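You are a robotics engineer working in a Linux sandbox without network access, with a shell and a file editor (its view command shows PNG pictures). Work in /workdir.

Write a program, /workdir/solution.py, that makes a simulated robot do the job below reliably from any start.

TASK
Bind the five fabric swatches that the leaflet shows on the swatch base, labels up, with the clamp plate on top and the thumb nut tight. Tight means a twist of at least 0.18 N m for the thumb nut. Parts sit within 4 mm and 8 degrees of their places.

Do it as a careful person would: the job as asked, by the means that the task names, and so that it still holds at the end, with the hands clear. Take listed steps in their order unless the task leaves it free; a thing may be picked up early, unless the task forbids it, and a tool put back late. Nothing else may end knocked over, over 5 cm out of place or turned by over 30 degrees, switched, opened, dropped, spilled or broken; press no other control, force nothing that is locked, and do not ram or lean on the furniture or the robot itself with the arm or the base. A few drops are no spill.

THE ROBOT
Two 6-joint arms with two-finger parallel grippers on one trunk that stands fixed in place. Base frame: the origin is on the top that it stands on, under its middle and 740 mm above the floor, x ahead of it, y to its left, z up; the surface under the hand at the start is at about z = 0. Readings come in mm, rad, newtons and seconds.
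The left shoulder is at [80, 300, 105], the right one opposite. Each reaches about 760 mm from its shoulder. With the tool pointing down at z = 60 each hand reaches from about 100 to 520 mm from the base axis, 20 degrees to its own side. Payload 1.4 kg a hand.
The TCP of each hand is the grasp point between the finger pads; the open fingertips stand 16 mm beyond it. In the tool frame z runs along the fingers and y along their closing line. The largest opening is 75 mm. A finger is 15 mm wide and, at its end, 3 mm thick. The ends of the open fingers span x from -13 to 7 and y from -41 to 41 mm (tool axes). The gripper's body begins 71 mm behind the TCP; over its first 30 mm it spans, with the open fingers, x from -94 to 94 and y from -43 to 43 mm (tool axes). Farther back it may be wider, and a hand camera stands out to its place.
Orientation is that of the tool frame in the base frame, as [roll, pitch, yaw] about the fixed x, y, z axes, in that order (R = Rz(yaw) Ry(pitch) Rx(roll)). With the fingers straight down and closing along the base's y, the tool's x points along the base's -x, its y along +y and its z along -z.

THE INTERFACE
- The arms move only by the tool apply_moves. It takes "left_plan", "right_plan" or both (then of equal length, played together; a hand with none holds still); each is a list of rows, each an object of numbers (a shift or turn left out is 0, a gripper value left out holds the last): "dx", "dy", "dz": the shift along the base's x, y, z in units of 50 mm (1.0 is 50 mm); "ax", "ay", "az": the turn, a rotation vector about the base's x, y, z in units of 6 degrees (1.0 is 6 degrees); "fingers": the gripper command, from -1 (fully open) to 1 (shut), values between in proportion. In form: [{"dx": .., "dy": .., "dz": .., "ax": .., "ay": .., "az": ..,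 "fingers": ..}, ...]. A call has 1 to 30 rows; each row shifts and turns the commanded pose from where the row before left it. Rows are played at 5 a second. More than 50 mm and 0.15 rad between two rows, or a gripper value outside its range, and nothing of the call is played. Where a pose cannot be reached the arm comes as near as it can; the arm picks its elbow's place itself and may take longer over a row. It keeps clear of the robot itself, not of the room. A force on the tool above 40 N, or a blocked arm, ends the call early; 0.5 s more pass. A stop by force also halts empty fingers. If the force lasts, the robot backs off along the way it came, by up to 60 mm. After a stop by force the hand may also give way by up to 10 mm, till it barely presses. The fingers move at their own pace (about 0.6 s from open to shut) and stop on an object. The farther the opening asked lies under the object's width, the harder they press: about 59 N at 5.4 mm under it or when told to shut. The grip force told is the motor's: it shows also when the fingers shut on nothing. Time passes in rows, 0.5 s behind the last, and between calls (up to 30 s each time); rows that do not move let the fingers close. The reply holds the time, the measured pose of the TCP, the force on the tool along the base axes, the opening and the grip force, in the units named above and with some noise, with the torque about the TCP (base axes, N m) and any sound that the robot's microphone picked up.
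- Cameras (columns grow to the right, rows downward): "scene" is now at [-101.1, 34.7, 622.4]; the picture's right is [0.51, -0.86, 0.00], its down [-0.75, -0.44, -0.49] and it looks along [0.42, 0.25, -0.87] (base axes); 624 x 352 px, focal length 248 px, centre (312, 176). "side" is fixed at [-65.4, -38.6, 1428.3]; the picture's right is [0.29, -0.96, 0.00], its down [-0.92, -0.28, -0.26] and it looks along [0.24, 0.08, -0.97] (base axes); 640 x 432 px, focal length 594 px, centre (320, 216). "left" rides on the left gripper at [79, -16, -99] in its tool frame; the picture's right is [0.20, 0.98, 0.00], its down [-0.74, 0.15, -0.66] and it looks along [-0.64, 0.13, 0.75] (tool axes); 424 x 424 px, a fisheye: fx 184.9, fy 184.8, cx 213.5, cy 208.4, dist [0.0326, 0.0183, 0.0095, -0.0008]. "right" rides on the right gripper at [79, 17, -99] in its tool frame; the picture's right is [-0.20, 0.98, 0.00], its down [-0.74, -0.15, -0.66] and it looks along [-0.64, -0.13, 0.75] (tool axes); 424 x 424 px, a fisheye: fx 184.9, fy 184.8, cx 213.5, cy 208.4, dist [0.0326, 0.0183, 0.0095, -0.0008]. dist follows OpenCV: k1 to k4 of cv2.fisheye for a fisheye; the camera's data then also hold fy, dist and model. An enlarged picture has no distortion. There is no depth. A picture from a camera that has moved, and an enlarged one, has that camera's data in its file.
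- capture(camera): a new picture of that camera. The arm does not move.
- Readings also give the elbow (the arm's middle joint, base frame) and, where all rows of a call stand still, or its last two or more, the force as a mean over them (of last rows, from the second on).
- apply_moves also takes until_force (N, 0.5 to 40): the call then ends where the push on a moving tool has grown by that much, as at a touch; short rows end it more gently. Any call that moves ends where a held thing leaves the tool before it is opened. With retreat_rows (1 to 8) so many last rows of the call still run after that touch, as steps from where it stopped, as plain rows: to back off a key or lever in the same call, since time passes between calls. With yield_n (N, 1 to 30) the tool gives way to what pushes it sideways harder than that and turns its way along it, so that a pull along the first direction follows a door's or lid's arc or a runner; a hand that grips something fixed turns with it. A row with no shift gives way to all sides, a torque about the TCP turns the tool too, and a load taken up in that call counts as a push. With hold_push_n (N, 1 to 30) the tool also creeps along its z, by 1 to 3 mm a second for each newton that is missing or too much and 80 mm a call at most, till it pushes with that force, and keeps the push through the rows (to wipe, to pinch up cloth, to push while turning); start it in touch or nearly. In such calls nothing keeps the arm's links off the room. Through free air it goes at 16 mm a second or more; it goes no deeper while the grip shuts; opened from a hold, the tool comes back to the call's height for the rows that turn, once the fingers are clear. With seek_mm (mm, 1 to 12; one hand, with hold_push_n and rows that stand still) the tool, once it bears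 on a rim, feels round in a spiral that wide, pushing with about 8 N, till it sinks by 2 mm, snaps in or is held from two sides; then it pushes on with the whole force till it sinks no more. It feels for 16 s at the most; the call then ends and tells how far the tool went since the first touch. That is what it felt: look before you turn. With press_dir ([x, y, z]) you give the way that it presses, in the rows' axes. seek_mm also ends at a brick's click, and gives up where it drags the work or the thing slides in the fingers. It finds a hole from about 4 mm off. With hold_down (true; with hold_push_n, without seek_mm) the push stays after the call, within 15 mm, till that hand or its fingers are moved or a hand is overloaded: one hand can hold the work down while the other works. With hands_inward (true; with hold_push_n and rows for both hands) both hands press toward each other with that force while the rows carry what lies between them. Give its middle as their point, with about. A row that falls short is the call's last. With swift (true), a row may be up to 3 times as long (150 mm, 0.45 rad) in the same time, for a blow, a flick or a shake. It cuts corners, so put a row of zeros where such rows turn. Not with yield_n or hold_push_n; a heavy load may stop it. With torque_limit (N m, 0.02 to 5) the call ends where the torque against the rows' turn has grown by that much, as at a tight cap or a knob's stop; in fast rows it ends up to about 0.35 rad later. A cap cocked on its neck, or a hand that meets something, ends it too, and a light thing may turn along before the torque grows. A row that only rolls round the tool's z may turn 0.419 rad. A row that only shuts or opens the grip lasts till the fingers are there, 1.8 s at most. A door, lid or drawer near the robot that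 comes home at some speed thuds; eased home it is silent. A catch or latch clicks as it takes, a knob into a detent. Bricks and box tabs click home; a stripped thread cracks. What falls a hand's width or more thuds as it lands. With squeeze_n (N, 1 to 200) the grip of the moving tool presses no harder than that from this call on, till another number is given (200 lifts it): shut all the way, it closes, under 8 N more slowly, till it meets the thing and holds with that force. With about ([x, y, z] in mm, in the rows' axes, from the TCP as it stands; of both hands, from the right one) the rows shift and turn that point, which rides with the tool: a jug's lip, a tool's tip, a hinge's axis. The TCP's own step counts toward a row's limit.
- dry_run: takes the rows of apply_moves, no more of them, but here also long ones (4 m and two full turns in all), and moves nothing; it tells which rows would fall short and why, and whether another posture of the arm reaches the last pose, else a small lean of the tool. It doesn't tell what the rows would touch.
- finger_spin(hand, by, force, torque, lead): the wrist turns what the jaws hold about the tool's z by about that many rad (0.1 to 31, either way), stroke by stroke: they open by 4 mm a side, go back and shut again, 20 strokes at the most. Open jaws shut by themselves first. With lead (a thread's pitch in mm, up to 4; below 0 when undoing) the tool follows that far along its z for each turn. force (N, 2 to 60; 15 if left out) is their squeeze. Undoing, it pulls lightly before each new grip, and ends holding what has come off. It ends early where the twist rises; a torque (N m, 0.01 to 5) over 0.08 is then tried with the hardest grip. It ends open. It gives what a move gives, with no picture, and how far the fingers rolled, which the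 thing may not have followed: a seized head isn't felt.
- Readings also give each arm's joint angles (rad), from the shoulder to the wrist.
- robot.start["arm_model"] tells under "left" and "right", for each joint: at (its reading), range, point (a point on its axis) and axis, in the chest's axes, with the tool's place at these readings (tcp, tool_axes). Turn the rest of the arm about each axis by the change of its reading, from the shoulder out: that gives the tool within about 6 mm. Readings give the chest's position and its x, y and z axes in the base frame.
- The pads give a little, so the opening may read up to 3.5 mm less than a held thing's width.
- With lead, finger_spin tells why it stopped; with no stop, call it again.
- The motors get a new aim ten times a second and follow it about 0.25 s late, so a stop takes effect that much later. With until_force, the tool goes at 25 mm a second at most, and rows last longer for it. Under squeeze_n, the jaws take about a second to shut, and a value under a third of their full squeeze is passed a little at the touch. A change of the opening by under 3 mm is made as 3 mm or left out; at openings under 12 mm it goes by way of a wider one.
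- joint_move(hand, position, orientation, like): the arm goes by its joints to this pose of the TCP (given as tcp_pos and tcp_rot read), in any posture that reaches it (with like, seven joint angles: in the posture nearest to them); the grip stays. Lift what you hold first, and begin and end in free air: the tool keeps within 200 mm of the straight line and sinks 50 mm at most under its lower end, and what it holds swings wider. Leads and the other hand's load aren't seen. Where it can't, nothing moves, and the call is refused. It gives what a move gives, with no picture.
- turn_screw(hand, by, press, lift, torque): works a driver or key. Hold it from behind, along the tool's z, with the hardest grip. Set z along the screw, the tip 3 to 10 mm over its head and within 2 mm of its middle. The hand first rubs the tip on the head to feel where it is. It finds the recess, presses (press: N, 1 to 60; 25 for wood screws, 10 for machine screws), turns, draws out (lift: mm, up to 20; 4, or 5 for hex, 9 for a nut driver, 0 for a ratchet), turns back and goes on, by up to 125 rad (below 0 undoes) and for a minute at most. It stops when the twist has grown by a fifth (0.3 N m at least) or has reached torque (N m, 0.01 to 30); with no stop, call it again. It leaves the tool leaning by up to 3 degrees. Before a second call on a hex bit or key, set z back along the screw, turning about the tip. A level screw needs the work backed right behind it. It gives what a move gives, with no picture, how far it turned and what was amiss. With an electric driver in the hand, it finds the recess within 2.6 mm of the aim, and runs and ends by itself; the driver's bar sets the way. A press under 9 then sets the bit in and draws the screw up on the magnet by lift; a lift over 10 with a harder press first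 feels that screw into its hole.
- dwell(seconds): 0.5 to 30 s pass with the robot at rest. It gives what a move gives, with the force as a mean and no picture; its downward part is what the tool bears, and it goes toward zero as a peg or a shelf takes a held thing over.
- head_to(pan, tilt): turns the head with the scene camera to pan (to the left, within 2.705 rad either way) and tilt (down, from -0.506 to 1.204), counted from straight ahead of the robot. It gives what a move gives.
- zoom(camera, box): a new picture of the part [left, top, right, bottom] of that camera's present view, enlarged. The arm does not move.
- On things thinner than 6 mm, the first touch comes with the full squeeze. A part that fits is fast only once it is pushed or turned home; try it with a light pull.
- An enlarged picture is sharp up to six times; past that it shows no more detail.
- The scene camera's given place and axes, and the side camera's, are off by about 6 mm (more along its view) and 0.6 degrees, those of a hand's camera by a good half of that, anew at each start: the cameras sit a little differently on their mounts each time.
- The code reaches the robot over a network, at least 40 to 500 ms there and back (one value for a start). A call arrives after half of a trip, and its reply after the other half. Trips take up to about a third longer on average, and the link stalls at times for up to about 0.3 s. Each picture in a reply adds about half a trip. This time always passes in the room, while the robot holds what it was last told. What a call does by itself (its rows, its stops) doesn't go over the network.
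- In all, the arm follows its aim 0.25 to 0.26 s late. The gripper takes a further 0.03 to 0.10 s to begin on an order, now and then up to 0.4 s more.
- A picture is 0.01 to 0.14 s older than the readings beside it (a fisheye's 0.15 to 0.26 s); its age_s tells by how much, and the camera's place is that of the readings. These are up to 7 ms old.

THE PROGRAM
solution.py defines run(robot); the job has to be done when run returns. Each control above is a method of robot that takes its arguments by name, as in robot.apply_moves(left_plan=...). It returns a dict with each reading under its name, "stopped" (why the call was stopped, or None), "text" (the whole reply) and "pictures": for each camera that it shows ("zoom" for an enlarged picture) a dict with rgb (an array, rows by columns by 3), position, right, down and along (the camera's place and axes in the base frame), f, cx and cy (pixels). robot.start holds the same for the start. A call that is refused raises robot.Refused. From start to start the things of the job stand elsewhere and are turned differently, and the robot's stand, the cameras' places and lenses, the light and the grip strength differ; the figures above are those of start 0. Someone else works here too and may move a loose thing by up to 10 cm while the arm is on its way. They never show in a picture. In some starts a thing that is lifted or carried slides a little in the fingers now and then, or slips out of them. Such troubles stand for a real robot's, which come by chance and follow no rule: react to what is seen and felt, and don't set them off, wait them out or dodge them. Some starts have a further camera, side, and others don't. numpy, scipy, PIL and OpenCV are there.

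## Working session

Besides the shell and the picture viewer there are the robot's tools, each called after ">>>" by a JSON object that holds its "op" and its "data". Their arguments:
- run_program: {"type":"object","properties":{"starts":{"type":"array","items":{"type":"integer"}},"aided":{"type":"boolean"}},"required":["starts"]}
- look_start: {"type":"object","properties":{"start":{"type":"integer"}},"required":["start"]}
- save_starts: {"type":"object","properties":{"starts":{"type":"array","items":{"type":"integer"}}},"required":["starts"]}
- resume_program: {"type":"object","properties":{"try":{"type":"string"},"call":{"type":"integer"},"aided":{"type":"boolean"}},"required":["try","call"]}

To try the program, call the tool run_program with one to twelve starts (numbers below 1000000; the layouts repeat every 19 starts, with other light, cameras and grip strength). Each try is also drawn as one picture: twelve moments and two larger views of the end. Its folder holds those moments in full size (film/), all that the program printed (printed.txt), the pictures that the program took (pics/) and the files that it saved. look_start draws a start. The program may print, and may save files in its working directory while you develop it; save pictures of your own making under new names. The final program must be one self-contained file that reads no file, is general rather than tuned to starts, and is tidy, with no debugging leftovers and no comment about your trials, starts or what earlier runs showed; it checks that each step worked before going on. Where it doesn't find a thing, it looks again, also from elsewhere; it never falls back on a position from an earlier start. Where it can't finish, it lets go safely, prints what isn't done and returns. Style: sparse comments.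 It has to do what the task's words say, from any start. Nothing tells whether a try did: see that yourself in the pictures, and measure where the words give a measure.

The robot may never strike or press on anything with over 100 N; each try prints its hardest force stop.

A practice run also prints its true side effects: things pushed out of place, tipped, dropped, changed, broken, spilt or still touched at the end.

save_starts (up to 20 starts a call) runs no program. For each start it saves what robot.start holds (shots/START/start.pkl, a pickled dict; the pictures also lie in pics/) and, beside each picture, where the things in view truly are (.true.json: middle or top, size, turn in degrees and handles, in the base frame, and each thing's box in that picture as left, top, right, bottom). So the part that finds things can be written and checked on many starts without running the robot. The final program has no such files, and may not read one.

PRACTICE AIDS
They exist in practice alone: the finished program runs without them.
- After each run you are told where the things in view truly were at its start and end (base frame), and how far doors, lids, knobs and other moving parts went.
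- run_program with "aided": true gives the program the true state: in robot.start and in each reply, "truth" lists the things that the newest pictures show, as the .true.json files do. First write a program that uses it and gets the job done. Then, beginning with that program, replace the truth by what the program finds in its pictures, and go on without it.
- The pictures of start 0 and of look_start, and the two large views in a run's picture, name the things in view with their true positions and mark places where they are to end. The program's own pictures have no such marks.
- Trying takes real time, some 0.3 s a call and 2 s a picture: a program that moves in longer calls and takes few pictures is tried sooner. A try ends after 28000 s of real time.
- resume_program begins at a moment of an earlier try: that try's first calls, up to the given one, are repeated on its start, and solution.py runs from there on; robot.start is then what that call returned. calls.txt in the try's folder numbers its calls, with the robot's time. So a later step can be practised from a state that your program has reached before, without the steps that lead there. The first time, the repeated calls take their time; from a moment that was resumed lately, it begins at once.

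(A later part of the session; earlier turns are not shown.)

```bash
cd /workdir; cat src/b_things.py src/d_find.py src/e_body.py
```

```text
# ---------------------------------------------------------------- the things

ORDER = ["blue", "green", "orange", "brown", "cream", "plate"]
THICK = 10.0
BASE_TOP = 18.0
POSTS = [(0.0, 87.0), (30.0, 76.0)]
POST_RADIUS = 3.0
NUT_HEIGHT = 14.0
PITCH = 1.0


def level(name):
    """The height of a part's underside in the finished stack."""
    return BASE_TOP + THICK * (ORDER + ["nut"]).index(name)


def seats(name):
    """The turns that leave a part as it is."""
    if name == "nut":
        return [flat(0, 0, yaw) for yaw in np.arange(0, 360, 20) * DEG]
    return [np.eye(4)] + [flat(30, 0, math.pi)] * (name == "plate")


def line(a, b, step, brighter=0):
    """Points and directions along an edge; brighter is 1 or -1 where its left or right side is known to be so."""
    a, b = np.array(a, float), np.array(b, float)
    n = max(2, int(norm(b - a) / step))
    return a + np.outer((np.arange(n) + 0.5) / n, b - a), np.tile((b - a) / norm(b - a), (n, 1)), np.full(n, brighter)


def ring(x, z, radius, step):
    n = int(np.clip(2 * math.pi * radius / step, 8, 40))
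    a = np.arange(n) * 2 * math.pi / n
    return (np.column_stack([x + radius * np.cos(a), radius * np.sin(a), np.full(n, z)]),
            np.column_stack([np.sin(a), -np.cos(a), np.zeros(n)]), np.zeros(n))


def flanks(x, radius, z0, z1, eye, step):
    toward = math.atan2(eye[1], eye[0] - x)
    spread = math.acos(min(1.0, radius / math.hypot(eye[0] - x, eye[1])))
    ends = [(x + radius * math.cos(a), radius * math.sin(a)) for a in (toward + spread, toward - spread)]
    return [line((*ends[0], z1), (*ends[0], z0), step), line((*ends[1], z0), (*ends[1], z1), step)]


class Block:
    """A flat box. Its edges() are the lines that a camera at eye sees, as points and directions."""
    periods = 2
    rounding = 0.0

    def __init__(self, x0, x1, half, height, colour):
        self.lo, self.hi = np.array([x0, -half, 0.0]), np.array([x1, half, height])
        self.colour, self.pale = np.array(colour), colour[0] > -0.25
        self.middle = (self.lo + self.hi) / 2
        self.shape = Shape(corners(self.lo, self.hi), 12)
        self.solids = [self.shape.solid]
        self.footprint = np.array(list(itertools.product(
            np.linspace(x0, x1, math.ceil((x1 - x0) / 20) + 1), np.linspace(-half, half, math.ceil(half / 12) + 1), [3])))

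    def outline(self):
        (x0, y0, _), (x1, y1, _) = self.lo, self.hi
        return np.array([(x0, y0), (x0, y1), (x1, y1), (x1, y0)])

    def edges(self, eye, pixel):
        out, top, step = [], self.hi[2], max(2.5, 7 * pixel)
        points = self.outline()
        for a, b in zip(points, np.roll(points, -1, 0)):
            along = (b - a) / norm(b - a)
            a, b, outward = a + 2 * along, b - 2 * along, np.array([-along[1], along[0]])
            facing = (eye[:2] - a) @ outward
            side = top * facing / norm(eye - (*(a + b) / 2, top)) / pixel

            def rim(z, rise, brighter=0):
                """The line on a rounded edge along which the surface looks up by that angle."""
                inset = self.rounding * (1 - math.cos(rise)) * outward
                z += self.rounding * (math.sin(rise) - (1 if z else -1))
                return line((*a - inset, z), (*b - inset, z), step, brighter)

            grazing = math.atan2(-facing, eye[2] - top)
            if side > 6:
                out += [rim(0, grazing), rim(top, math.pi / 4)]
            elif side > 0 and not self.pale:
                out.append(rim(0, grazing, 1))
            else:
                out.append(rim(top, math.pi / 4, -1) if side > 0.7 else rim(top, grazing))
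        return out


class Swatch(Block):
    periods = 1

    def __init__(self, length, colour):
        super().__init__(-20, length - 20, 28, THICK, colour)
        self.label = self.hi[0] - 12

    def edges(self, eye, pixel):
        out, step = super().edges(eye, pixel), max(2.0, 5 * pixel)
        out += [ring(x, THICK + 0.2, radius, step) for radius, coarsest in ((3.45, 0.9), (6.6, 0.45))
                for x, _ in POSTS if pixel < coarsest]
        if pixel < 1.0:
            a, b = self.label - 6.05, self.label + 6.05
            out += [line((a, -14, THICK), (a, 14, THICK), step), line((b, 14, THICK), (b, -14, THICK), step)]
        return out


class Plate(Block):
    def __init__(self, colour):
        super().__init__(-20, 50, 28, THICK, colour)

    def edges(self, eye, pixel):
        holes = [ring(x, THICK, 3.65, max(1.5, 5 * pixel)) for x, _ in POSTS]
        return super().edges(eye, pixel) + (holes if pixel < 0.9 else [])


class Base(Block):
    periods = 1
    rounding = 2.0

    def __init__(self, colour):
        super().__init__(-35, 220, 47, BASE_TOP, colour)
        self.solids += [prism(x, 0, POST_RADIUS, BASE_TOP, top) for x, top in POSTS]

    def edges(self, eye, pixel):
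        out = super().edges(eye, pixel)
        if pixel < 0.8:
            for x, top in POSTS:
                out += flanks(x, POST_RADIUS - 0.1, BASE_TOP + 6, top - 3, eye, max(3.0, 5 * pixel))
                points, ways, signs = ring(x, top - 1.1, POST_RADIUS - 0.1, max(0.8, 2.5 * pixel))
                far = (points[:, :2] - (x, 0)) @ (eye[:2] - (x, 0)) < 0
                out.append((points[far], ways[far], signs[far]))
        return out


class Nut(Block):
    periods = 0

    def __init__(self, colour):
        super().__init__(-13, 13, 13, NUT_HEIGHT, colour)
        self.solids = [prism(0, 0, 12.2, 0, NUT_HEIGHT)]

    def edges(self, eye, pixel):
        step = max(1.5, 4 * pixel)
        points, ways, signs = ring(0, 0, 12.7, step)
        facing = (points[:, :2] * (eye[:2] - points[:, :2])).sum(1) > 0
        points[:, 2] = np.where(facing, 4.1, NUT_HEIGHT - 0.6)
        out = [(points[k], ways[k], signs[k]) for k in (facing, ~facing) if k.any()]
        if facing.sum() > len(facing) / 3:
            out += flanks(0, 12.8, 5, NUT_HEIGHT - 2, eye, step)
        return out + ([ring(0, NUT_HEIGHT, 3.25, step)] if pixel < 0.9 else [])


def jaw_edges():
    """The outline of the open fingertips as the hand's own camera sees it."""
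    inner = [(4, 0.66, 17.3), (-6.3, 0.66, 17.2), (-15.6, 0.62, 6.8)]
    outer = [(5.1, 3.6, 15), (5.1, 7.55, -7)]
    return [line(np.multiply(a, (1, s, 1)) + (0, s * OPEN / 2, 0), np.multiply(b, (1, s, 1)) + (0, s * OPEN / 2, 0), 0.8)
            for s in (1, -1) for a, b in (inner[:2], inner[1:], outer)]


# Colours are relative to the table's: brightness, red over green and blue over green, as logarithms.
THINGS = {
    "pink book": Block(-105, 105, 74, 18, (-0.32, 0.36, 0.02)),
    "brown book": Block(-105, 105, 74, 18, (-0.98, 0.26, -0.19)),
    "base": Base((-0.18, 0.08, -0.19)),
    "blue": Swatch(210, (-0.86, -0.14, 0.29)),
    "green": Swatch(185, (-0.73, -0.14, -0.42)),
    "orange": Swatch(160, (-0.71, 0.53, -0.43)),
    "purple": Swatch(160, (-0.74, 0.37, 0.33)),
    "brown": Swatch(135, (-0.65, 0.17, -0.14)),
    "cream": Swatch(110, (-0.07, 0.04, -0.11)),
    "grey": Swatch(110, (-0.47, -0.01, 0.05)),
    "plate": Plate((-0.96, 0.32, -0.22)),
    "nut": Nut((-0.45, 0.2, -0.48)),
}
LEAFLET_FACE = np.array([(0, -210, 0), (0, 210, 0), (148, 210, 265), (148, -210, 265)], float)
LEAFLET = np.vstack([LEAFLET_FACE, [(195, -210, 0), (195, 210, 0)]])


# ---------------------------------------------------------------- finding things

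CELL = 3.0
GRID = np.stack(np.meshgrid(np.arange(-60, 740, CELL), np.arange(-800, 900, CELL), [THICK], indexing="ij"), -1)[:, :, 0]


def find_leaflet(world, view):
    """The pose of the leaflet's foot, from the outline of its sheet."""
    points, ways, _ = (np.concatenate(part) for part in zip(*(
        line(a, b, 20) for a, b in zip(LEAFLET_FACE, np.roll(LEAFLET_FACE, -1, 0)))))
    back, best = inv(world.eye(view)), (0.3, None)
    places = np.stack(np.meshgrid(np.arange(380, 720, 5.0), np.arange(-400, 500, 5.0), [0.0]), -1).reshape(-1, 1, 3)
    for yaw in np.arange(-24, 25, 1.5) * DEG:
        turn = flat(0, 0, yaw)
        pixels, ahead = (view.project(apply(back, places + apply(turn, p))) for p in (points, points + ways))
        tangents = (ahead - pixels) / norm(ahead - pixels)[..., None]
        merit = (view.edge_strength(pixels, tangents[..., ::-1] * (1, -1)) * view.shows(pixels)).mean(1)
        if merit.max() > best[0]:
            best = merit.max(), shifted(turn, places[merit.argmax(), 0])
    return best[1]


def stencils(thing, yaw):
    """Filters that take the mean over a thing's top and over a band round it."""
    half = (thing.hi - thing.lo)[:2] / 2
    n = int((norm(half) + 14) / CELL)
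    cells = np.stack(np.meshgrid(*[np.arange(-n, n + 1) * CELL] * 2, indexing="ij"), -1) @ rot((0, 0, yaw))[:2, :2]
    beyond = (abs(cells) - half).max(-1) if thing.periods else norm(cells) - half[0]
    return [np.float32(part / part.sum()) for part in (beyond < -1, (beyond > 3) & (beyond < 12))]


def resting(thing, T, supports):
    """How a thing comes to lie on the supports if it is let down over the pose T."""
    middle, spans = thing.middle * (1, 1, 0), zip(thing.lo[:2] + 3, thing.hi[:2] - 3)
    under = np.array(list(itertools.product(*(np.linspace(a, b, int((b - a) / 4) + 2) for a, b in spans), [0])))
    heights = np.max([roof(solid, apply(T, under)) for solid in supports], 0)
    a, b, z = linprog((0, 0, 1), middle - under - (0, 0, 1), -heights, bounds=(None, None)).x
    return T @ pose(middle + (0, 0, z), rot((math.atan(b), -math.atan(a), 0))) @ pose(-middle)


def hanging(world, name):
    """The poses in which a part can have caught on the posts."""
    low = BASE_TOP + THICK * len(world.stack())
    for z in np.arange(low, POSTS[0][1], 9):
        droop = min(8 * DEG, (z - low) / THINGS[name].hi[0]) * (name in ORDER[:-1])
        yield world.pose("base") @ pose((0, 0, z), rot((0, droop, 0)))


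class TopView:
    """The table's colours as seen from above, gathered from views that share one eye."""

    def __init__(self, world, views):
        self.world, self.views = world, views
        self.eye = world.eye(views[0])[:3, 3]
        rgb, self.seen = np.zeros(GRID.shape, np.float32), np.zeros(GRID.shape[:2], bool)
        for view in views:
            pixels = view.project(apply(inv(world.eye(view)), GRID))
            seen = view.shows(pixels, 1) & (norm(GRID - self.eye) < 2.4 * view.focal[0])
            rgb[seen] = view.sample(pixels)[seen]
            self.seen |= seen
        self.cover(world.robot_solids(views[0]) + FOOT_PLATES)
        if world.leaflet is not None:
            self.cover([hull(apply(world.leaflet, LEAFLET))])
        colours = np.log(rgb + 8) @ np.array([[1 / 3, 1, 0], [1 / 3, -1, -1], [1 / 3, 0, 1]], np.float32)
        table = colours[self.seen & (abs(GRID[..., 0] - 330) < 280) & (abs(GRID[..., 1]) < 520)]
        if len(table) < 500:
            self.seen[:] = False
            table = colours[0]
        self.colours = colours - np.median(table[table[:, 0] >= np.percentile(table[:, 0], 45)], 0)
        self.nearest = np.min([self.unlike(thing.colour) for thing in THINGS.values()], 0)

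    def cover(self, solids):
        seen, behind = self.seen[::2, ::2], np.zeros_like(self.seen[::2, ::2])
        below = self.eye + (GRID[::2, ::2][seen] - self.eye) * (self.eye[2] + 4) / (self.eye[2] - THICK)
        behind[seen] = hidden(solids, self.eye, below, 2.0)
        self.seen &= ~behind.repeat(2, 0).repeat(2, 1)[:len(GRID), :GRID.shape[1]]

    def unlike(self, colour):
        off = self.colours - np.float32(colour)
        off[..., 0] /= np.where(off[..., 0] < 0, 0.45, 0.2)
        off[..., 1:] /= 0.04 + 0.13 * norm(colour[1:])
        return (off ** 2).sum(-1)

    def likeness(self, name):
        """Where it looks like the thing, and where like the table: 0.5 for yes, -0.5 for no, 0 for unseen."""
        names = [name] + self.world.stack() * (name == "base")
        own, table = np.min([self.unlike(THINGS[name].colour) for name in names], 0), self.unlike((0, 0, 0))
        like = cv2.medianBlur(np.uint8((own < table) & (own < np.minimum(self.nearest + 4, 9)) & self.seen), 3)
        like = binary_fill_holes(cv2.morphologyEx(like, cv2.MORPH_CLOSE, np.ones((5, 5))))
        return [np.float32((image - 0.5) * self.seen) for image in (like, (table < 9) & ~like)]

    def candidates(self, name, fallen=False):
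        """Where the middle of the thing's top may be seen, and its heading, best first."""
        thing, maps = THINGS[name], self.likeness(name)
        if fallen:
            maps[1] = -maps[0]
        rows, columns = np.nonzero(cv2.blur(maps[0], (5, 5)) > 0.15)
        if not len(rows):
            return
        part = np.s_[max(rows.min() - 30, 0):rows.max() + 30, max(columns.min() - 30, 0):columns.max() + 30]
        yaws = np.arange(0, 180, 5) * DEG if thing.periods else [0.0]
        merits = np.stack([sum(cv2.filter2D(image[part], -1, stencil, borderType=cv2.BORDER_CONSTANT)
                               for image, stencil in zip(maps, stencils(thing, yaw))) for yaw in yaws], -1)
        for _ in range(3):
            i, j, k = np.unravel_index(merits.argmax(), merits.shape)
            if merits[i, j, k] < (0.5 if fallen or name == "base" and self.world.stack() else 0.62):
                return
            yield GRID[part][i, j], yaws[k]
            merits[norm(GRID[part] - GRID[part][i, j]) < 0.4 * norm(thing.hi - thing.lo)] = 0

    def poses(self, name, spot, yaw, fallen=False):
        """The poses in which a thing is seen at that spot. One that has fallen may rest on others."""
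        thing, world = THINGS[name], self.world
        solids = [world.solids(other) for other in world.known() if other != name and world.holder[other] not in SIDE]
        bodies, posts = FOOT_PLATES + [parts[0] for parts in solids], [post for parts in solids for post in parts[1:]]
        middle, heights = thing.middle * (1, 1, 0), np.arange(0, 90, 6) if fallen else [0]
        for turn in (0, math.pi)[:1 + (thing.periods == 1)]:
            tops = [spot + (self.eye - spot) * (z + thing.hi[2] - THICK) / (self.eye[2] - THICK) for z in heights]
            options = [flat(x, y, yaw + turn) @ pose(-middle) for x, y, _ in tops]
            if fallen:
                rests = [(resting(thing, T, supports), z) for T, z in zip(options, heights) for supports in (bodies, bodies + posts)]
                options = []
                for T, z in sorted(rests, key=lambda rest: abs(apply(rest[0], middle)[2] - rest[1])):
                    if abs(apply(T, middle)[2] - z) < 7 and all(abs(apply(T - S, thing.footprint)).max() > 7 for S in options):
                        options.append(T)
            yield from options[:3]

    def coloured(self, name):
        """Whether a thing's top has its colour."""
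        thing = THINGS[name]
        top = apply(self.world.pose(name), (thing.middle + 0.8 * (thing.footprint - thing.middle)) * (1, 1, 0) + (0, 0, thing.hi[2]))
        spots = self.eye + (top - self.eye) * (self.eye[2] - THICK) / (self.eye[2] - top[:, 2:])
        cells = np.clip(((spots - GRID[0, 0])[:, :2] / CELL).round().astype(int), 0, np.subtract(GRID.shape[:2], 1))
        votes = self.likeness(name)[0][tuple(cells.T)]
        return (votes > 0).sum() > 1.5 * (votes < 0).sum()

    def detail(self, name):
        """How well a thing's holes, label or posts show where they should be."""
        thing, T, total = THINGS[name], self.world.pose(name), 0
        for view in self.views:
            eye = self.world.eye(view)
            local = apply(inv(T), eye[:3, 3])
            outline = Outline(view, name, thing.edges(local, 0.6)[len(Block.edges(thing, local, 0.6)):])
            pixels, normals = outline.project(eye, T)
            total += (view.edge_strength(pixels, normals) * view.shows(pixels)).sum()
        return total

    def confirm(self, name, poses):
        """Puts the thing into the world in the best of the poses that its edges bear out, if there is one."""
        world, found = self.world, []
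        before, riders = (world.x, world.P), world.stack() * (name == "base")
        for T in poses:
            world.x, world.P = before[0].copy(), before[1].copy()
            world.put(name, T)
            verdict = world.fit(self.views, [name] + riders, [name])
            if verdict.get(name) and (not world.propped(name) or self.coloured(name)):
                merit = self.detail(name) + 100 * sum(verdict.values()) if isinstance(THINGS[name], (Swatch, Plate, Base)) else 0
                found.append((merit, T, world.x.copy(), world.P.copy()))
        if not found:
            world.x, world.P = before
            world.forget(name)
            return False
        _, T, x, P = max(found, key=lambda entry: entry[0])
        world.put(name, T)
        world.x, world.P = x, P
        self.cover(world.solids(name))
        return True

    def find(self, fallen):
        """Looks for all things whose place is not known; fallen gives the poses at which parts left the hand."""
        world, whole = self.world, self.seen.copy()
        self.cover([solid for name in world.known() for solid in world.solids(name)])
        for name in THINGS:
            if name not in world.holder and name not in fallen:
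                any(self.confirm(name, self.poses(name, *candidate)) for candidate in self.candidates(name))
        self.seen = whole
        for name, T in fallen.items():
            if name not in world.holder and "base" in world.holder:
                if norm((T - world.pose("base"))[:2, 3]) > 45 or not self.confirm(name, hanging(world, name)):
                    any(self.confirm(name, self.poses(name, *candidate, True)) for candidate in self.candidates(name, True))


# ---------------------------------------------------------------- moving and looking

def rows(path):
    steps = [np.r_[(B[:3, 3] - A[:3, 3]) / 50, rotvec(B @ inv(A)) / (6 * DEG)] for A, B in zip(path, path[1:])]
    return [dict(zip(("dx", "dy", "dz", "ax", "ay", "az"), step.round(5).tolist())) for step in steps]


class Body:
    """Leads the arms and takes pictures. Goals are true poses; the world turns them into poses as read."""

    def __init__(self, robot, world):
        self.robot, self.world, self.read = robot, world, {}
        self.note(robot.start)
        self.aim = dict(self.read)
        self.trim = np.zeros(3)
        self.whole = {}

    def note(self, reply):
        self.reply = reply
        for hand in SIDE:
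            turn = Rotation.from_euler("xyz", reply[hand + "_tcp_rot"]).as_matrix()
            self.read[hand] = pose(reply[hand + "_tcp_pos"], turn)
            q, exact = np.delete(reply[hand + "_joint angles"], 2), inverse(hand, self.read[hand])
            self.world.q[hand] = trail(self.world.q.get(hand, q), exact if abs(exact - q).max() < 0.01 else q)
            self.world.width[hand] = reply[hand + "_width"]

    def play(self, paths, rest=2, **options):
        """Leads each hand's aim through its list of poses as read. Returns why it was stopped, if it was."""
        length = max(map(len, paths.values())) + rest
        plans = {hand + "_plan": rows([self.aim[hand]] + path + path[-1:] * (length - len(path))) for hand, path in paths.items()}
        for k in range(0, length, 30):
            self.note(self.robot.apply_moves(**{key: plan[k:k + 30] for key, plan in plans.items()}, **options))
            if self.reply["stopped"] or "out of reach" in self.reply["text"]:
                self.aim.update({hand: self.read[hand] for hand in paths})
                if not self.reply["stopped"]:
                    raise FellShort("the arm falls short")
                return self.reply["stopped"]
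            self.aim.update({hand: path[min(k + 30, len(path)) - 1] for hand, path in paths.items()})
        return None

    def move(self, paths, rest=2):
        stopped = self.play(paths, rest)
        if stopped:
            raise Failed(stopped)

    def reaches(self, hand, stops):
        """Whether the arm can take all these joint angles without meeting the robot's body."""
        lead = np.linspace(self.world.q[hand], stops[0], 7)[1:]
        text = self.robot.dry_run(**{hand + "_plan": rows([self.aim[hand], *forward(hand, np.vstack([lead, stops]))])})["text"]
        short = re.search(r"(\d+) \(row \d+: (.*)", text)
        return not short or int(short[1]) <= len(lead) or "other arm" in short[2]

    def as_read(self, hand, T):
        q = self.world.joints(hand, T)
        if not np.isfinite(q).all():
            raise FellShort("a pose is out of reach")
        return forward(hand, q)

    def straight(self, hand, goal, step):
        start = self.aim[hand]
        n = math.ceil(max(norm(goal[:3, 3] - start[:3, 3]) / step, norm(rotvec(goal @ inv(start))) / min(0.12, 0.012 * step), 1))
        return [between(start, goal, (k + 1) / n) for k in range(n)]

    def line(self, hand, T, step=12, rest=2):
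        self.move({hand: self.straight(hand, shifted(self.as_read(hand, T), self.trim), step)}, rest)

    def swing(self, hand, route, step=32):
        """Poses as read along straight lines between the route's joint angles."""
        path = []
        for a, b in zip(route, route[1:]):
            fine = forward(hand, np.linspace(a, b, 41))
            shift = norm(np.diff(fine[:, :3, 3], axis=0)).max() * 40
            n = math.ceil(max(shift / step, norm(rotvec(fine[1] @ inv(fine[0]))) * 40 / (0.0038 * step), 1))
            path += list(forward(hand, np.linspace(a, b, n + 1)[1:]))
        return self.straight(hand, path[0], 45) + path[1:]

    def follow(self, hand, route):
        """Goes through free air along a route, and makes up for any shortfall at its end."""
        goal, self.trim = forward(hand, route[-1]), np.zeros(3)
        self.move({hand: self.swing(hand, route)}, 3)
        for _ in range(2):
            if norm(self.read[hand][:3, 3] - goal[:3, 3]) < 6 and norm(rotvec(goal @ inv(self.read[hand]))) < 2.5 * DEG:
                return
            self.aim[hand] = self.read[hand]
            self.move({hand: self.straight(hand, goal, 15)}, 3)
        if norm(self.read[hand][:3, 3] - goal[:3, 3]) > 10:
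            raise FellShort("the arm falls short")

    def steer(self, hand, goal, heights, point):
        """Comes down toward a goal by those heights over it and trims out the sticky joints' lag at a point of the tool.

        Returns what is left of the error; it ends early where something holds the tool up.
        """
        for k, height in enumerate(heights):
            self.line(hand, shifted(goal, (0, 0, height)), 5, 0)
            error = apply(goal, point) + (0, 0, height) - apply(self.world.tool(hand), point)
            if k > 1 and error[2] < -5.5:
                break
            if 0 < k < len(heights) - 1:
                self.trim = np.clip(self.trim + error * (0.7, 0.7, 0.5), -8, 8)
        return error

    def fingers(self, hand, width, **options):
        row = {"fingers": float(np.clip(1 - 2 * width / OPEN, -1, 1))}
        self.note(self.robot.apply_moves(**{hand + "_plan": [row, {}]}, **options))
        return self.world.width[hand]

    def wait(self, seconds):
        self.note(self.robot.dwell(seconds=seconds))

    def view(self, camera, window=None):
        if window is None:
            picture = self.whole[camera] = self.robot.capture(camera=camera)["pictures"][camera]
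        else:
            picture = self.robot.zoom(camera=camera, box=[int(v) for v in window])["pictures"]["zoom"]
        return View(camera, picture, self.world.q, self.world.width)

    def close_up(self, hand, points):
        """An enlarged picture of some points, from the hand's camera."""
        view = View(hand, self.whole[hand], self.world.q, self.world.width)
        view.q = dict(self.world.q)
        pixels = np.clip(view.project(apply(inv(self.world.eye(view)), points)), 0, view.size)
        half = np.clip(np.ptp(pixels, axis=0).max() / 2 + 8, 65, 120)
        middle = np.clip((pixels.max(0) + pixels.min(0)) / 2, half, view.size - half)
        return self.view(hand, [*middle - half, *middle + half])
```

```bash
cd /workdir; cat src/c_world.py; ls runs/037_start65 runs/037_start65/pics | head -80
```

```text
# ---------------------------------------------------------------- pictures

class View:
    """A picture with its lens, the camera's pose as read, and the arms' state at the time."""

    def __init__(self, camera, picture, q, width):
        self.camera, self.q, self.width = camera, dict(q), dict(width)
        axes = np.column_stack([picture["right"], picture["down"], picture["along"]])
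        self.read = pose(picture["position"], Rotation.from_matrix(axes).as_matrix())
        if camera in SIDE:
            motors = inverse(camera, self.read @ inv(LENS[camera]))
            if np.isfinite(motors).all():
                self.q[camera] = trail(q[camera], motors)
        self.focal = np.array([picture["f"], picture.get("fy", picture["f"])])
        self.centre = np.array([picture["cx"], picture["cy"]]) - 0.5
        self.fisheye = picture.get("dist") if picture.get("model") == "fisheye" else None
        self.rgb = np.asarray(picture["rgb"])
        self.size = np.array(self.rgb.shape[1::-1])
        self.smooth = cv2.GaussianBlur(self.rgb.astype(np.float32), (0, 0), 0.7)
        self.tensor = None

    def project(self, points):
        """Pixels of points given in the camera's frame."""
        if self.fisheye is None:
            return points[..., :2] / np.maximum(points[..., 2:], 1e-3) * self.focal + self.centre
        r = norm(points[..., :2]) + 1e-9
        t = np.arctan2(r, points[..., 2])
        bent = t * np.polyval([*self.fisheye[::-1], 1], t * t)
        return points[..., :2] * (bent / r)[..., None] * self.focal + self.centre

    def shows(self, pixels, border=4):
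        inside = ((pixels > border) & (pixels < self.size - 1 - border)).all(-1)
        if self.fisheye is not None:
            inside &= norm((pixels - self.centre) / self.focal) < 1.17
        return inside

    def sample(self, pixels, image=None):
        pixels = np.asarray(pixels, np.float32)
        grid = pixels.reshape(len(pixels), -1, 2)
        found = cv2.remap(self.smooth if image is None else image, grid, None, cv2.INTER_LINEAR,
                          borderMode=cv2.BORDER_REPLICATE)
        return found.reshape(pixels.shape[:-1] + (-1,))

    def edge_offsets(self, pixels, normals, signs, reach):
        """How far along its normal the best edge lies from each pixel; nan where there is none."""
        s = np.arange(-reach - 1.5, reach + 1.51, 0.5)
        across = pixels[:, None] + s[:, None] * normals[:, None]
        tangents = normals[:, None, ::-1] * (1, -1)
        profile = sum(self.sample(across + k * tangents) for k in (-1.5, -0.5, 0.5, 1.5)) / 4
        change = profile[:, 2:] - profile[:, :-2]
        slopes = cv2.GaussianBlur(norm(change) * (change.sum(-1) * signs[:, None] >= 0), (5, 1), 1)
        a, b, c, s = slopes[:, :-2], slopes[:, 1:-1], slopes[:, 2:], s[2:-2]
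        merit = np.where((b > a) & (b >= c) & (b > 2.5), b * np.exp(-0.7 * (s / reach) ** 2), 0)
        rows, best = np.arange(len(pixels)), merit.argmax(1)
        a, b, c = a[rows, best], b[rows, best], c[rows, best]
        return np.where(merit[rows, best] > 0, s[best] + 0.25 * (a - c) / np.minimum(a - 2 * b + c, -1e-6), np.nan)

    def edge_strength(self, pixels, normals):
        """From 0 to 1, how well an edge with that normal is borne out near each pixel."""
        if self.tensor is None:
            gx, gy = (cv2.Sobel(self.smooth, cv2.CV_32F, *d, scale=1 / 8) for d in ((1, 0), (0, 1)))
            tensor = np.dstack([(gx * gx).sum(2), (gx * gy).sum(2), (gy * gy).sum(2)])
            self.tensor = cv2.GaussianBlur(tensor / (tensor[..., :1] + tensor[..., 2:] + 60), (0, 0), 2)
        nx, ny = normals[..., 0], normals[..., 1]
        weights = np.stack([1.5 * nx * nx - 0.5 * ny * ny, 4 * nx * ny, 1.5 * ny * ny - 0.5 * nx * nx], -1)
        return (self.sample(pixels, self.tensor) * weights).sum(-1) / 1.5


class Outline:
    """The points of one thing that lie on edges in one view."""

    def __init__(self, view, name, edges):
        self.view, self.name = view, name
        self.points, self.ways, self.signs = (np.concatenate(part) for part in zip(*edges))
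        self.groups = np.repeat(np.arange(len(edges)), [len(edge[0]) for edge in edges])

    def keep(self, chosen):
        self.points, self.ways, self.signs, self.groups = (
            part[chosen] for part in (self.points, self.ways, self.signs, self.groups))

    def project(self, eye, T):
        relative = inv(eye) @ T
        pixels = self.view.project(apply(relative, self.points))
        tangents = self.view.project(apply(relative, self.points + 0.1 * self.ways)) - pixels
        return pixels, tangents[:, ::-1] * (1, -1) / (norm(tangents)[:, None] + 1e-12)

    def rates(self, eye, T):
        """How the pixels move with a shift and a turn (about the base origin) of the thing."""
        points, back = apply(T, self.points), inv(eye)
        pixels = self.view.project(apply(back, points))
        moves = [0 * points + axis for axis in np.eye(3)] + [np.cross(axis, points) for axis in np.eye(3)]
        return np.stack([(self.view.project(apply(back, points + 1e-5 * m)) - pixels) / 1e-5 for m in moves], -1)


# ---------------------------------------------------------------- what is where

def spread(mm, degrees):
    return np.r_[np.broadcast_to(mm, 3), np.broadcast_to(degrees, 3) * DEG]


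LYING = spread((4, 4, 0.02), (0.02, 0.02, 4))
PROPPED = spread((4, 4, 3), (4, 3, 4))
IN_HAND = spread((2.0, 0.5, 1.5), (1, 2.5, 1))
ON_POSTS = spread((0.45, 0.4, 0.15), (0.1, 0.1, 1.6))
ON_THREAD = spread((0.25, 0.25, 0.8), 0.3)
PLAY = np.array([0.08, 0.08, 0.08, 0.16, 0.16, 0.2]) * DEG
EDGE_NOISE = 1.2


class World:
    """One Kalman filter for the errors of the arms and cameras and for the poses of the things.

    A thing's pose is kept relative to its holder: the table (None), a hand or the swatch base.
    """

    def __init__(self):
        priors = {"scene": spread((4, 4, 8), 0.6)}
        for hand in SIDE:
            priors[hand, "foot"] = spread(14, (0.7, 0.7, 0.2))
            priors[hand, "joints"] = np.array([0.8, 1, 1, 3, 2.5, 2]) * DEG
            priors[hand, "sag"] = np.array([0.3, 0.3, 0.3, 0.3, 0.3, 0.3]) * DEG
            priors[hand, "play"] = PLAY
            priors[hand] = spread((2.2, 2.2, 4), 0.4)
        priors.update({name: LYING for name in THINGS})
        self.index = {key: np.arange(6 * k, 6 * k + 6) for k, key in enumerate(priors)}
        self.x = np.zeros(6 * len(priors))
        self.P = np.diag(np.concatenate(list(priors.values())) ** 2)
        self.nominal, self.holder, self.pivot, self.doubt = {}, {}, {}, {}
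        self.q, self.width, self.seen_at = {}, {}, {}
        self.leaflet = None
        self.random = np.random.default_rng(0)
        for hand in SIDE:
            q = inverse(hand, hand_pose((380, 280 * SIDE[hand], 100), 0))
            tcp = self.tool(hand, q)[:3, 3]
            J = self.jacobian(lambda x: shifted(self.tool(hand, q, x), -tcp), self.arm_keys(hand))[:3]
            self.P -= self.P @ J.T @ np.linalg.solve(J @ self.P @ J.T + 25 * np.eye(3), J @ self.P)

    def arm_keys(self, hand):
        return [(hand, part) for part in ("foot", "joints", "sag", "play")]

    def foot(self, hand, x):
        return pose(shoulder(hand)) @ twist(x[self.index[hand, "foot"]]) @ pose(-shoulder(hand))

    def joint_errors(self, hand, q, x):
        a, b, c = np.moveaxis(np.cumsum(q[..., 1:4], -1) - (0, math.pi / 2, math.pi), -1, 0)
        roll = q[..., 5]
        loads = np.stack([q[..., 0], np.sin(a), np.cos(b), 2 * np.sin(c) + np.cos(roll), np.sin(roll), roll], -1)
        return x[self.index[hand, "joints"]] + x[self.index[hand, "play"]] + x[self.index[hand, "sag"]] * loads

    def tool(self, hand, q=None, x=None):
        """Where the tool truly is when the joints read q."""
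        q, x = self.q[hand] if q is None else q, self.x if x is None else x
        return self.foot(hand, x) @ forward(hand, q + self.joint_errors(hand, q, x))

    def joints(self, hand, T):
        """What the joints must read for the tool to be truly at T."""
        q = inverse(hand, inv(self.foot(hand, self.x)) @ T)
        return q - self.joint_errors(hand, q - self.joint_errors(hand, q, self.x), self.x)

    def eye(self, view, x=None):
        x = self.x if x is None else x
        mount = view.read if view.camera == "scene" else self.tool(view.camera, view.q[view.camera], x) @ LENS[view.camera]
        return mount @ twist(x[self.index[view.camera]])

    def own(self, name, x=None):
        """A thing's pose relative to its holder."""
        x, pivot = self.x if x is None else x, self.pivot[name]
        return self.nominal[name] @ pose(pivot) @ twist(x[self.index[name]]) @ pose(-pivot)

    def pose(self, name, q=None, x=None):
        if name is None:
            return np.eye(4)
        if name in SIDE:
            return self.tool(name, (q or self.q)[name], x)
        return self.pose(self.holder[name], q, x) @ self.own(name, x)

    def solids(self, name):
        return [placed(solid, self.pose(name)) for solid in THINGS[name].solids]

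    def keys(self, name):
        return [] if name is None else self.arm_keys(name) if name in SIDE else [name] + self.keys(self.holder[name])

    def put(self, name, T, holder=None):
        """Notes a thing's pose relative to its holder, with as much doubt as that holder leaves."""
        i, pivot = self.index[name], THINGS[name].middle
        if holder in SIDE:
            doubt, pivot = IN_HAND, apply(inv(T), PADS)
        elif holder:
            doubt, pivot = (ON_THREAD, pivot) if name == "nut" else (ON_POSTS, np.array([15.0, 0, 0]))
        else:
            doubt = LYING if abs(T[2, 3]) < 1 and slope(T) < DEG else PROPPED
        self.nominal[name], self.holder[name], self.pivot[name], self.doubt[name] = T, holder, pivot, doubt
        self.x[i] = self.P[i, :] = self.P[:, i] = 0
        self.P[i, i] = doubt ** 2

    def relabel(self, name, turn):
        """Takes another frame for a part that looks the same in it."""
        i, back = self.index[name], np.kron(np.eye(2), turn[:3, :3].T)
        self.nominal[name], self.pivot[name] = self.nominal[name] @ turn, apply(inv(turn), self.pivot[name])
        self.x[i], self.P[i, :] = back @ self.x[i], back @ self.P[i, :]
        self.P[:, i] = self.P[:, i] @ back.T

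    def loosen(self, name, share=1.0):
        """Allows for a thing having moved since it was last seen."""
        self.P[self.index[name], self.index[name]] += (share * self.doubt[name]) ** 2
        if name == "base":
            for part in self.stack():
                self.put(part, pose((0, 0, self.own(part)[2, 3] if part == "nut" else level(part))), "base")

    def propped(self, name):
        return self.holder[name] is None and self.doubt[name][2] > 1

    def forget(self, name):
        self.holder.pop(name, None)

    def known(self):
        """The things whose place is known."""
        return [name for name, holder in self.holder.items() if holder != "base" or "base" in self.holder]

    def stack(self):
        return [name for name in ORDER + ["nut"] if self.holder.get(name) == "base"]

    def held(self, hand):
        return next((name for name, holder in self.holder.items() if holder == hand), None)

    def jacobian(self, function, keys, x=None):
        x = self.x if x is None else x
        back, J = inv(function(x)), np.zeros((6, len(x)))
        for i in np.concatenate([self.index[key] for key in keys]):
            step = x.copy()
            step[i] += 1e-6
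            D = (function(step) @ back) / 1e-6
            J[:, i] = D[0, 3], D[1, 3], D[2, 3], D[2, 1], D[0, 2], D[1, 0]
        return J

    def age(self, hand, q):
        """The joints' play is known the less the farther they have moved since the last picture."""
        moved = abs(q - self.seen_at.get(hand, q))
        self.seen_at[hand] = q
        keep = np.exp(-(moved + moved.max()) / 0.8)
        i = self.index[hand, "play"]
        self.x[i] *= keep
        self.P[i, :] *= keep[:, None]
        self.P[:, i] *= keep
        self.P[i, i] += PLAY ** 2 * (1 - keep ** 2)

    def arm_shapes(self, hand, q, width):
        """The arm's shapes with their poses, from the shoulder to the fingers; the camera's stalk comes last."""
        links = [self.foot(hand, self.x) @ F for F in frames(hand, q + self.joint_errors(hand, q, self.x))]
        fingers = [(shape, links[-1] @ pose((0, s * width / 2, 0))) for s in FINGERS for shape in FINGERS[s]]
        return list(zip(LINK_SHAPES, links)) + fingers + [(shape, links[-1]) for shape in PALM + [CAMERA_STALK]]

    def arm_solids(self, hand, q, width):
        return [placed(shape.solid, T) for shape, T in self.arm_shapes(hand, q, width)]

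    def robot_solids(self, view):
        solids = PEDESTALS + MAST
        for hand in SIDE:
            solids = solids + self.arm_solids(hand, view.q[hand], view.width[hand])[:-1 if hand == view.camera else None]
        return solids

    def outlines(self, view, names, x):
        eye, robot, out = self.eye(view, x), self.robot_solids(view), []
        poses = {name: self.pose(name, view.q, x) for name in self.known()}
        solids = {name: [placed(solid, T) for solid in THINGS[name].solids] for name, T in poses.items()}
        for name in names:
            if name in SIDE:
                out.append(Outline(view, name, jaw_edges()))
                continue
            thing, T = THINGS[name], poses[name]
            local = apply(inv(T), eye[:3, 3])
            pixel = norm(local - np.clip(local, thing.lo, thing.hi) / 2 - thing.middle / 2) / view.focal[0]
            if pixel > 2.2:
                continue
            outline = Outline(view, name, thing.edges(local, pixel))
            spots = apply(T, outline.points)
            seen = view.shows(view.project(apply(inv(eye), spots)))
            if seen.sum() < 8:
                continue
            others = [solid for other in solids if other != name for solid in solids[other]]
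            seen &= ~hidden(robot + others, eye[:3, 3], spots, 0.5 + 1.5 * pixel)
            for solid in solids[name][1:]:
                seen &= ~hidden([solid], eye[:3, 3], spots, 1.0) | (distance(solid, spots) < 0.5)
            outline.keep(seen)
            if seen.sum() >= 8 and np.linalg.eigvalsh(outline.ways.T @ outline.ways)[1] > 2.5:
                out.append(outline)
        return out

    def linearise(self, outlines, x):
        """For each outline, how its pixels move with the state."""
        eyes, things, out = {}, {}, []
        for o in outlines:
            view = o.view
            if view not in eyes:
                keys = [view.camera] + (self.arm_keys(view.camera) if view.camera in SIDE else [])
                eyes[view] = self.jacobian(lambda y: self.eye(view, y), keys, x)
            if o.name not in things:
                things[o.name] = self.jacobian(lambda y: self.pose(o.name, view.q, y), self.keys(o.name), x)
            out.append(o.rates(self.eye(view, x), self.pose(o.name, view.q, x)) @ (things[o.name] - eyes[view]))
        return out

    def traces(self, outlines, x):
        eyes = {view: self.eye(view, x) for view in {o.view for o in outlines}}
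        return [o.project(eyes[o.view], self.pose(o.name, o.view.q, x)) for o in outlines]

    def guesses(self, outlines):
        """States to start a fit from: the present one and, if it is vague, the best of many drawn round it."""
        rates = self.linearise(outlines, self.x)
        root = np.linalg.cholesky(self.P + 1e-14 * np.eye(len(self.x)))
        if max(np.median(norm((J @ root).reshape(len(J), -1))) for J in rates) < 3:
            return [self.x]
        traces = self.traces(outlines, self.x)
        every = max(1, sum(len(J) for J in rates) // 250)

        def merit(draws):
            total = 0
            for o, J, (pixels, normals) in zip(outlines, rates, traces):
                moved = pixels[::every] + np.moveaxis(J[::every] @ (root @ draws.T), 2, 0)
                total = total + o.view.edge_strength(moved, normals[::every]).sum(1)
            return total

        draws = self.random.normal(size=(1500, len(self.x))) * 1.15
        for width in (0.25, 0.12):
            best = draws[np.argsort(-merit(draws))[:12]]
            trials = best[:, None] + width * self.random.normal(size=(12, 60, len(self.x)))
            trials[:, 0] = best
            draws = trials[np.arange(12), merit(trials.reshape(720, -1)).reshape(12, 60).argmax(1)]
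        return [self.x + root @ draw for draw in draws[np.argsort(-merit(draws))[:3]]] + [self.x]

    def refine(self, views, names, x):
        """Pulls the outlines onto the pictures' edges. Returns state, covariance and what each edge bore out."""
        prior = np.linalg.inv(self.P + 1e-14 * np.eye(len(x)))
        for reach in (9, 6, 4, 2.5, 2.5):
            if reach in (9, 4):
                outlines = [o for view in views for o in self.outlines(view, names, x)]
                if not outlines:
                    return x, self.P, {}
                rates = self.linearise(outlines, x)
            traces = self.traces(outlines, x)
            offsets = np.concatenate([o.view.edge_offsets(*trace, o.signs, reach) for o, trace in zip(outlines, traces)])
            J = np.vstack([np.einsum("ni,nik->nk", normals, R) for (_, normals), R in zip(traces, rates)])
            found, offsets, step = np.isfinite(offsets), np.nan_to_num(offsets), np.zeros(len(x))
            for scale in (1, 0.5, 0.3, 0.25):
                weights = found / (1 + ((offsets - J @ step) / (scale * reach)) ** 2) ** 2 / EDGE_NOISE ** 2
                information = prior + J.T @ (J * weights[:, None])
                left = offsets - J @ step
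                step = np.linalg.solve(information, J.T @ (weights * offsets) + prior @ (self.x - x))
            x = x + step
        hits, tally = found & (abs(left) < 1.6), {}
        for o, part in zip(outlines, np.split(hits, np.cumsum([len(o.points) for o in outlines]))):
            tally.setdefault(o.name, []).extend(
                (part[o.groups == g].sum(), (o.groups == g).sum()) for g in np.unique(o.groups))
        return x, np.linalg.inv(information), tally

    def fit(self, views, names, needed=()):
        """Learns from the views. Returns, for the things in view, whether they are where they were thought to be.

        Nothing is learnt unless the needed things are borne out.
        """
        names, verdict = [name for name in names if name in self.known() or name in SIDE], {}
        for view in views:
            if view.camera in SIDE:
                self.age(view.camera, view.q[view.camera])
        outlines = [o for view in views for o in self.outlines(view, names, self.x)]
        starts = self.guesses(outlines) if outlines else []
        while starts:
            best = None
            for start in starts:
                result = self.refine(views, names, start)
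                hits, total = np.sum([(0, 0)] + [edge for edges in result[2].values() for edge in edges], 0)
                if best is None or hits > best[0]:
                    best = hits, result
                if hits > 0.88 * total:
                    break
            x, P, tally = best[1]
            good = {name: borne_out(edges) for name, edges in tally.items()}
            verdict.update(good)
            if all(good.values()):
                if any(part in good for part in self.stack()):
                    verdict["base"] = good["base"] = True
                if all(good.get(name) for name in needed):
                    self.x, self.P = x, (P + P.T) / 2
                break
            names = [name for name in tally if good[name]]
            starts = [x] if names else []
        return verdict


def borne_out(edges):
    """Whether enough of a thing's edges, each given as (points found, points tried), were found."""
    shares = [hits / tried for hits, tried in edges if tried >= 3]
    hits, tried = np.sum(edges, 0)
    return bool(len(shares) >= 2 and hits > 0.55 * tried and np.mean(shares) > 0.62)
runs/037_start65:
calls.txt
events.txt
film
film.png
log.pkl
pics
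printed.txt
raw.pkl
snap.pkl
solution.py

runs/037_start65/pics:
000_left.json
000_left.png
000_right.json
000_right.png
000_scene.json
000_scene.png
000_side.json
000_side.png
001_left.json
001_left.png
002_zoom.json
002_zoom.png
003_right.json
003_right.png
004_zoom.json
004_zoom.png
008_scene.json
008_scene.png
009_zoom.json
009_zoom.png
010_zoom.json
010_zoom.png
011_zoom.json
011_zoom.png
013_zoom.json
013_zoom.png
014_zoom.json
014_zoom.png
015_zoom.json
015_zoom.png
020_left.json
020_left.png
022_zoom.json
022_zoom.png
040_left.json
040_left.png
048_right.json
048_right.png
050_zoom.json
050_zoom.png
061_right.json
061_right.png
105_left.json
105_left.png
107_zoom.json
107_zoom.png
123_left.json
123_left.png
156_left.json
156_left.png
158_zoom.json
158_zoom.png
170_left.json
170_left.png
172_zoom.json
172_zoom.png
188_zoom.json
188_zoom.png
213_left.json
213_left.png
215_zoom.json
215_zoom.png
225_left.json
225_left.png
306_left.json
306_left.png
310_zoom.json
```

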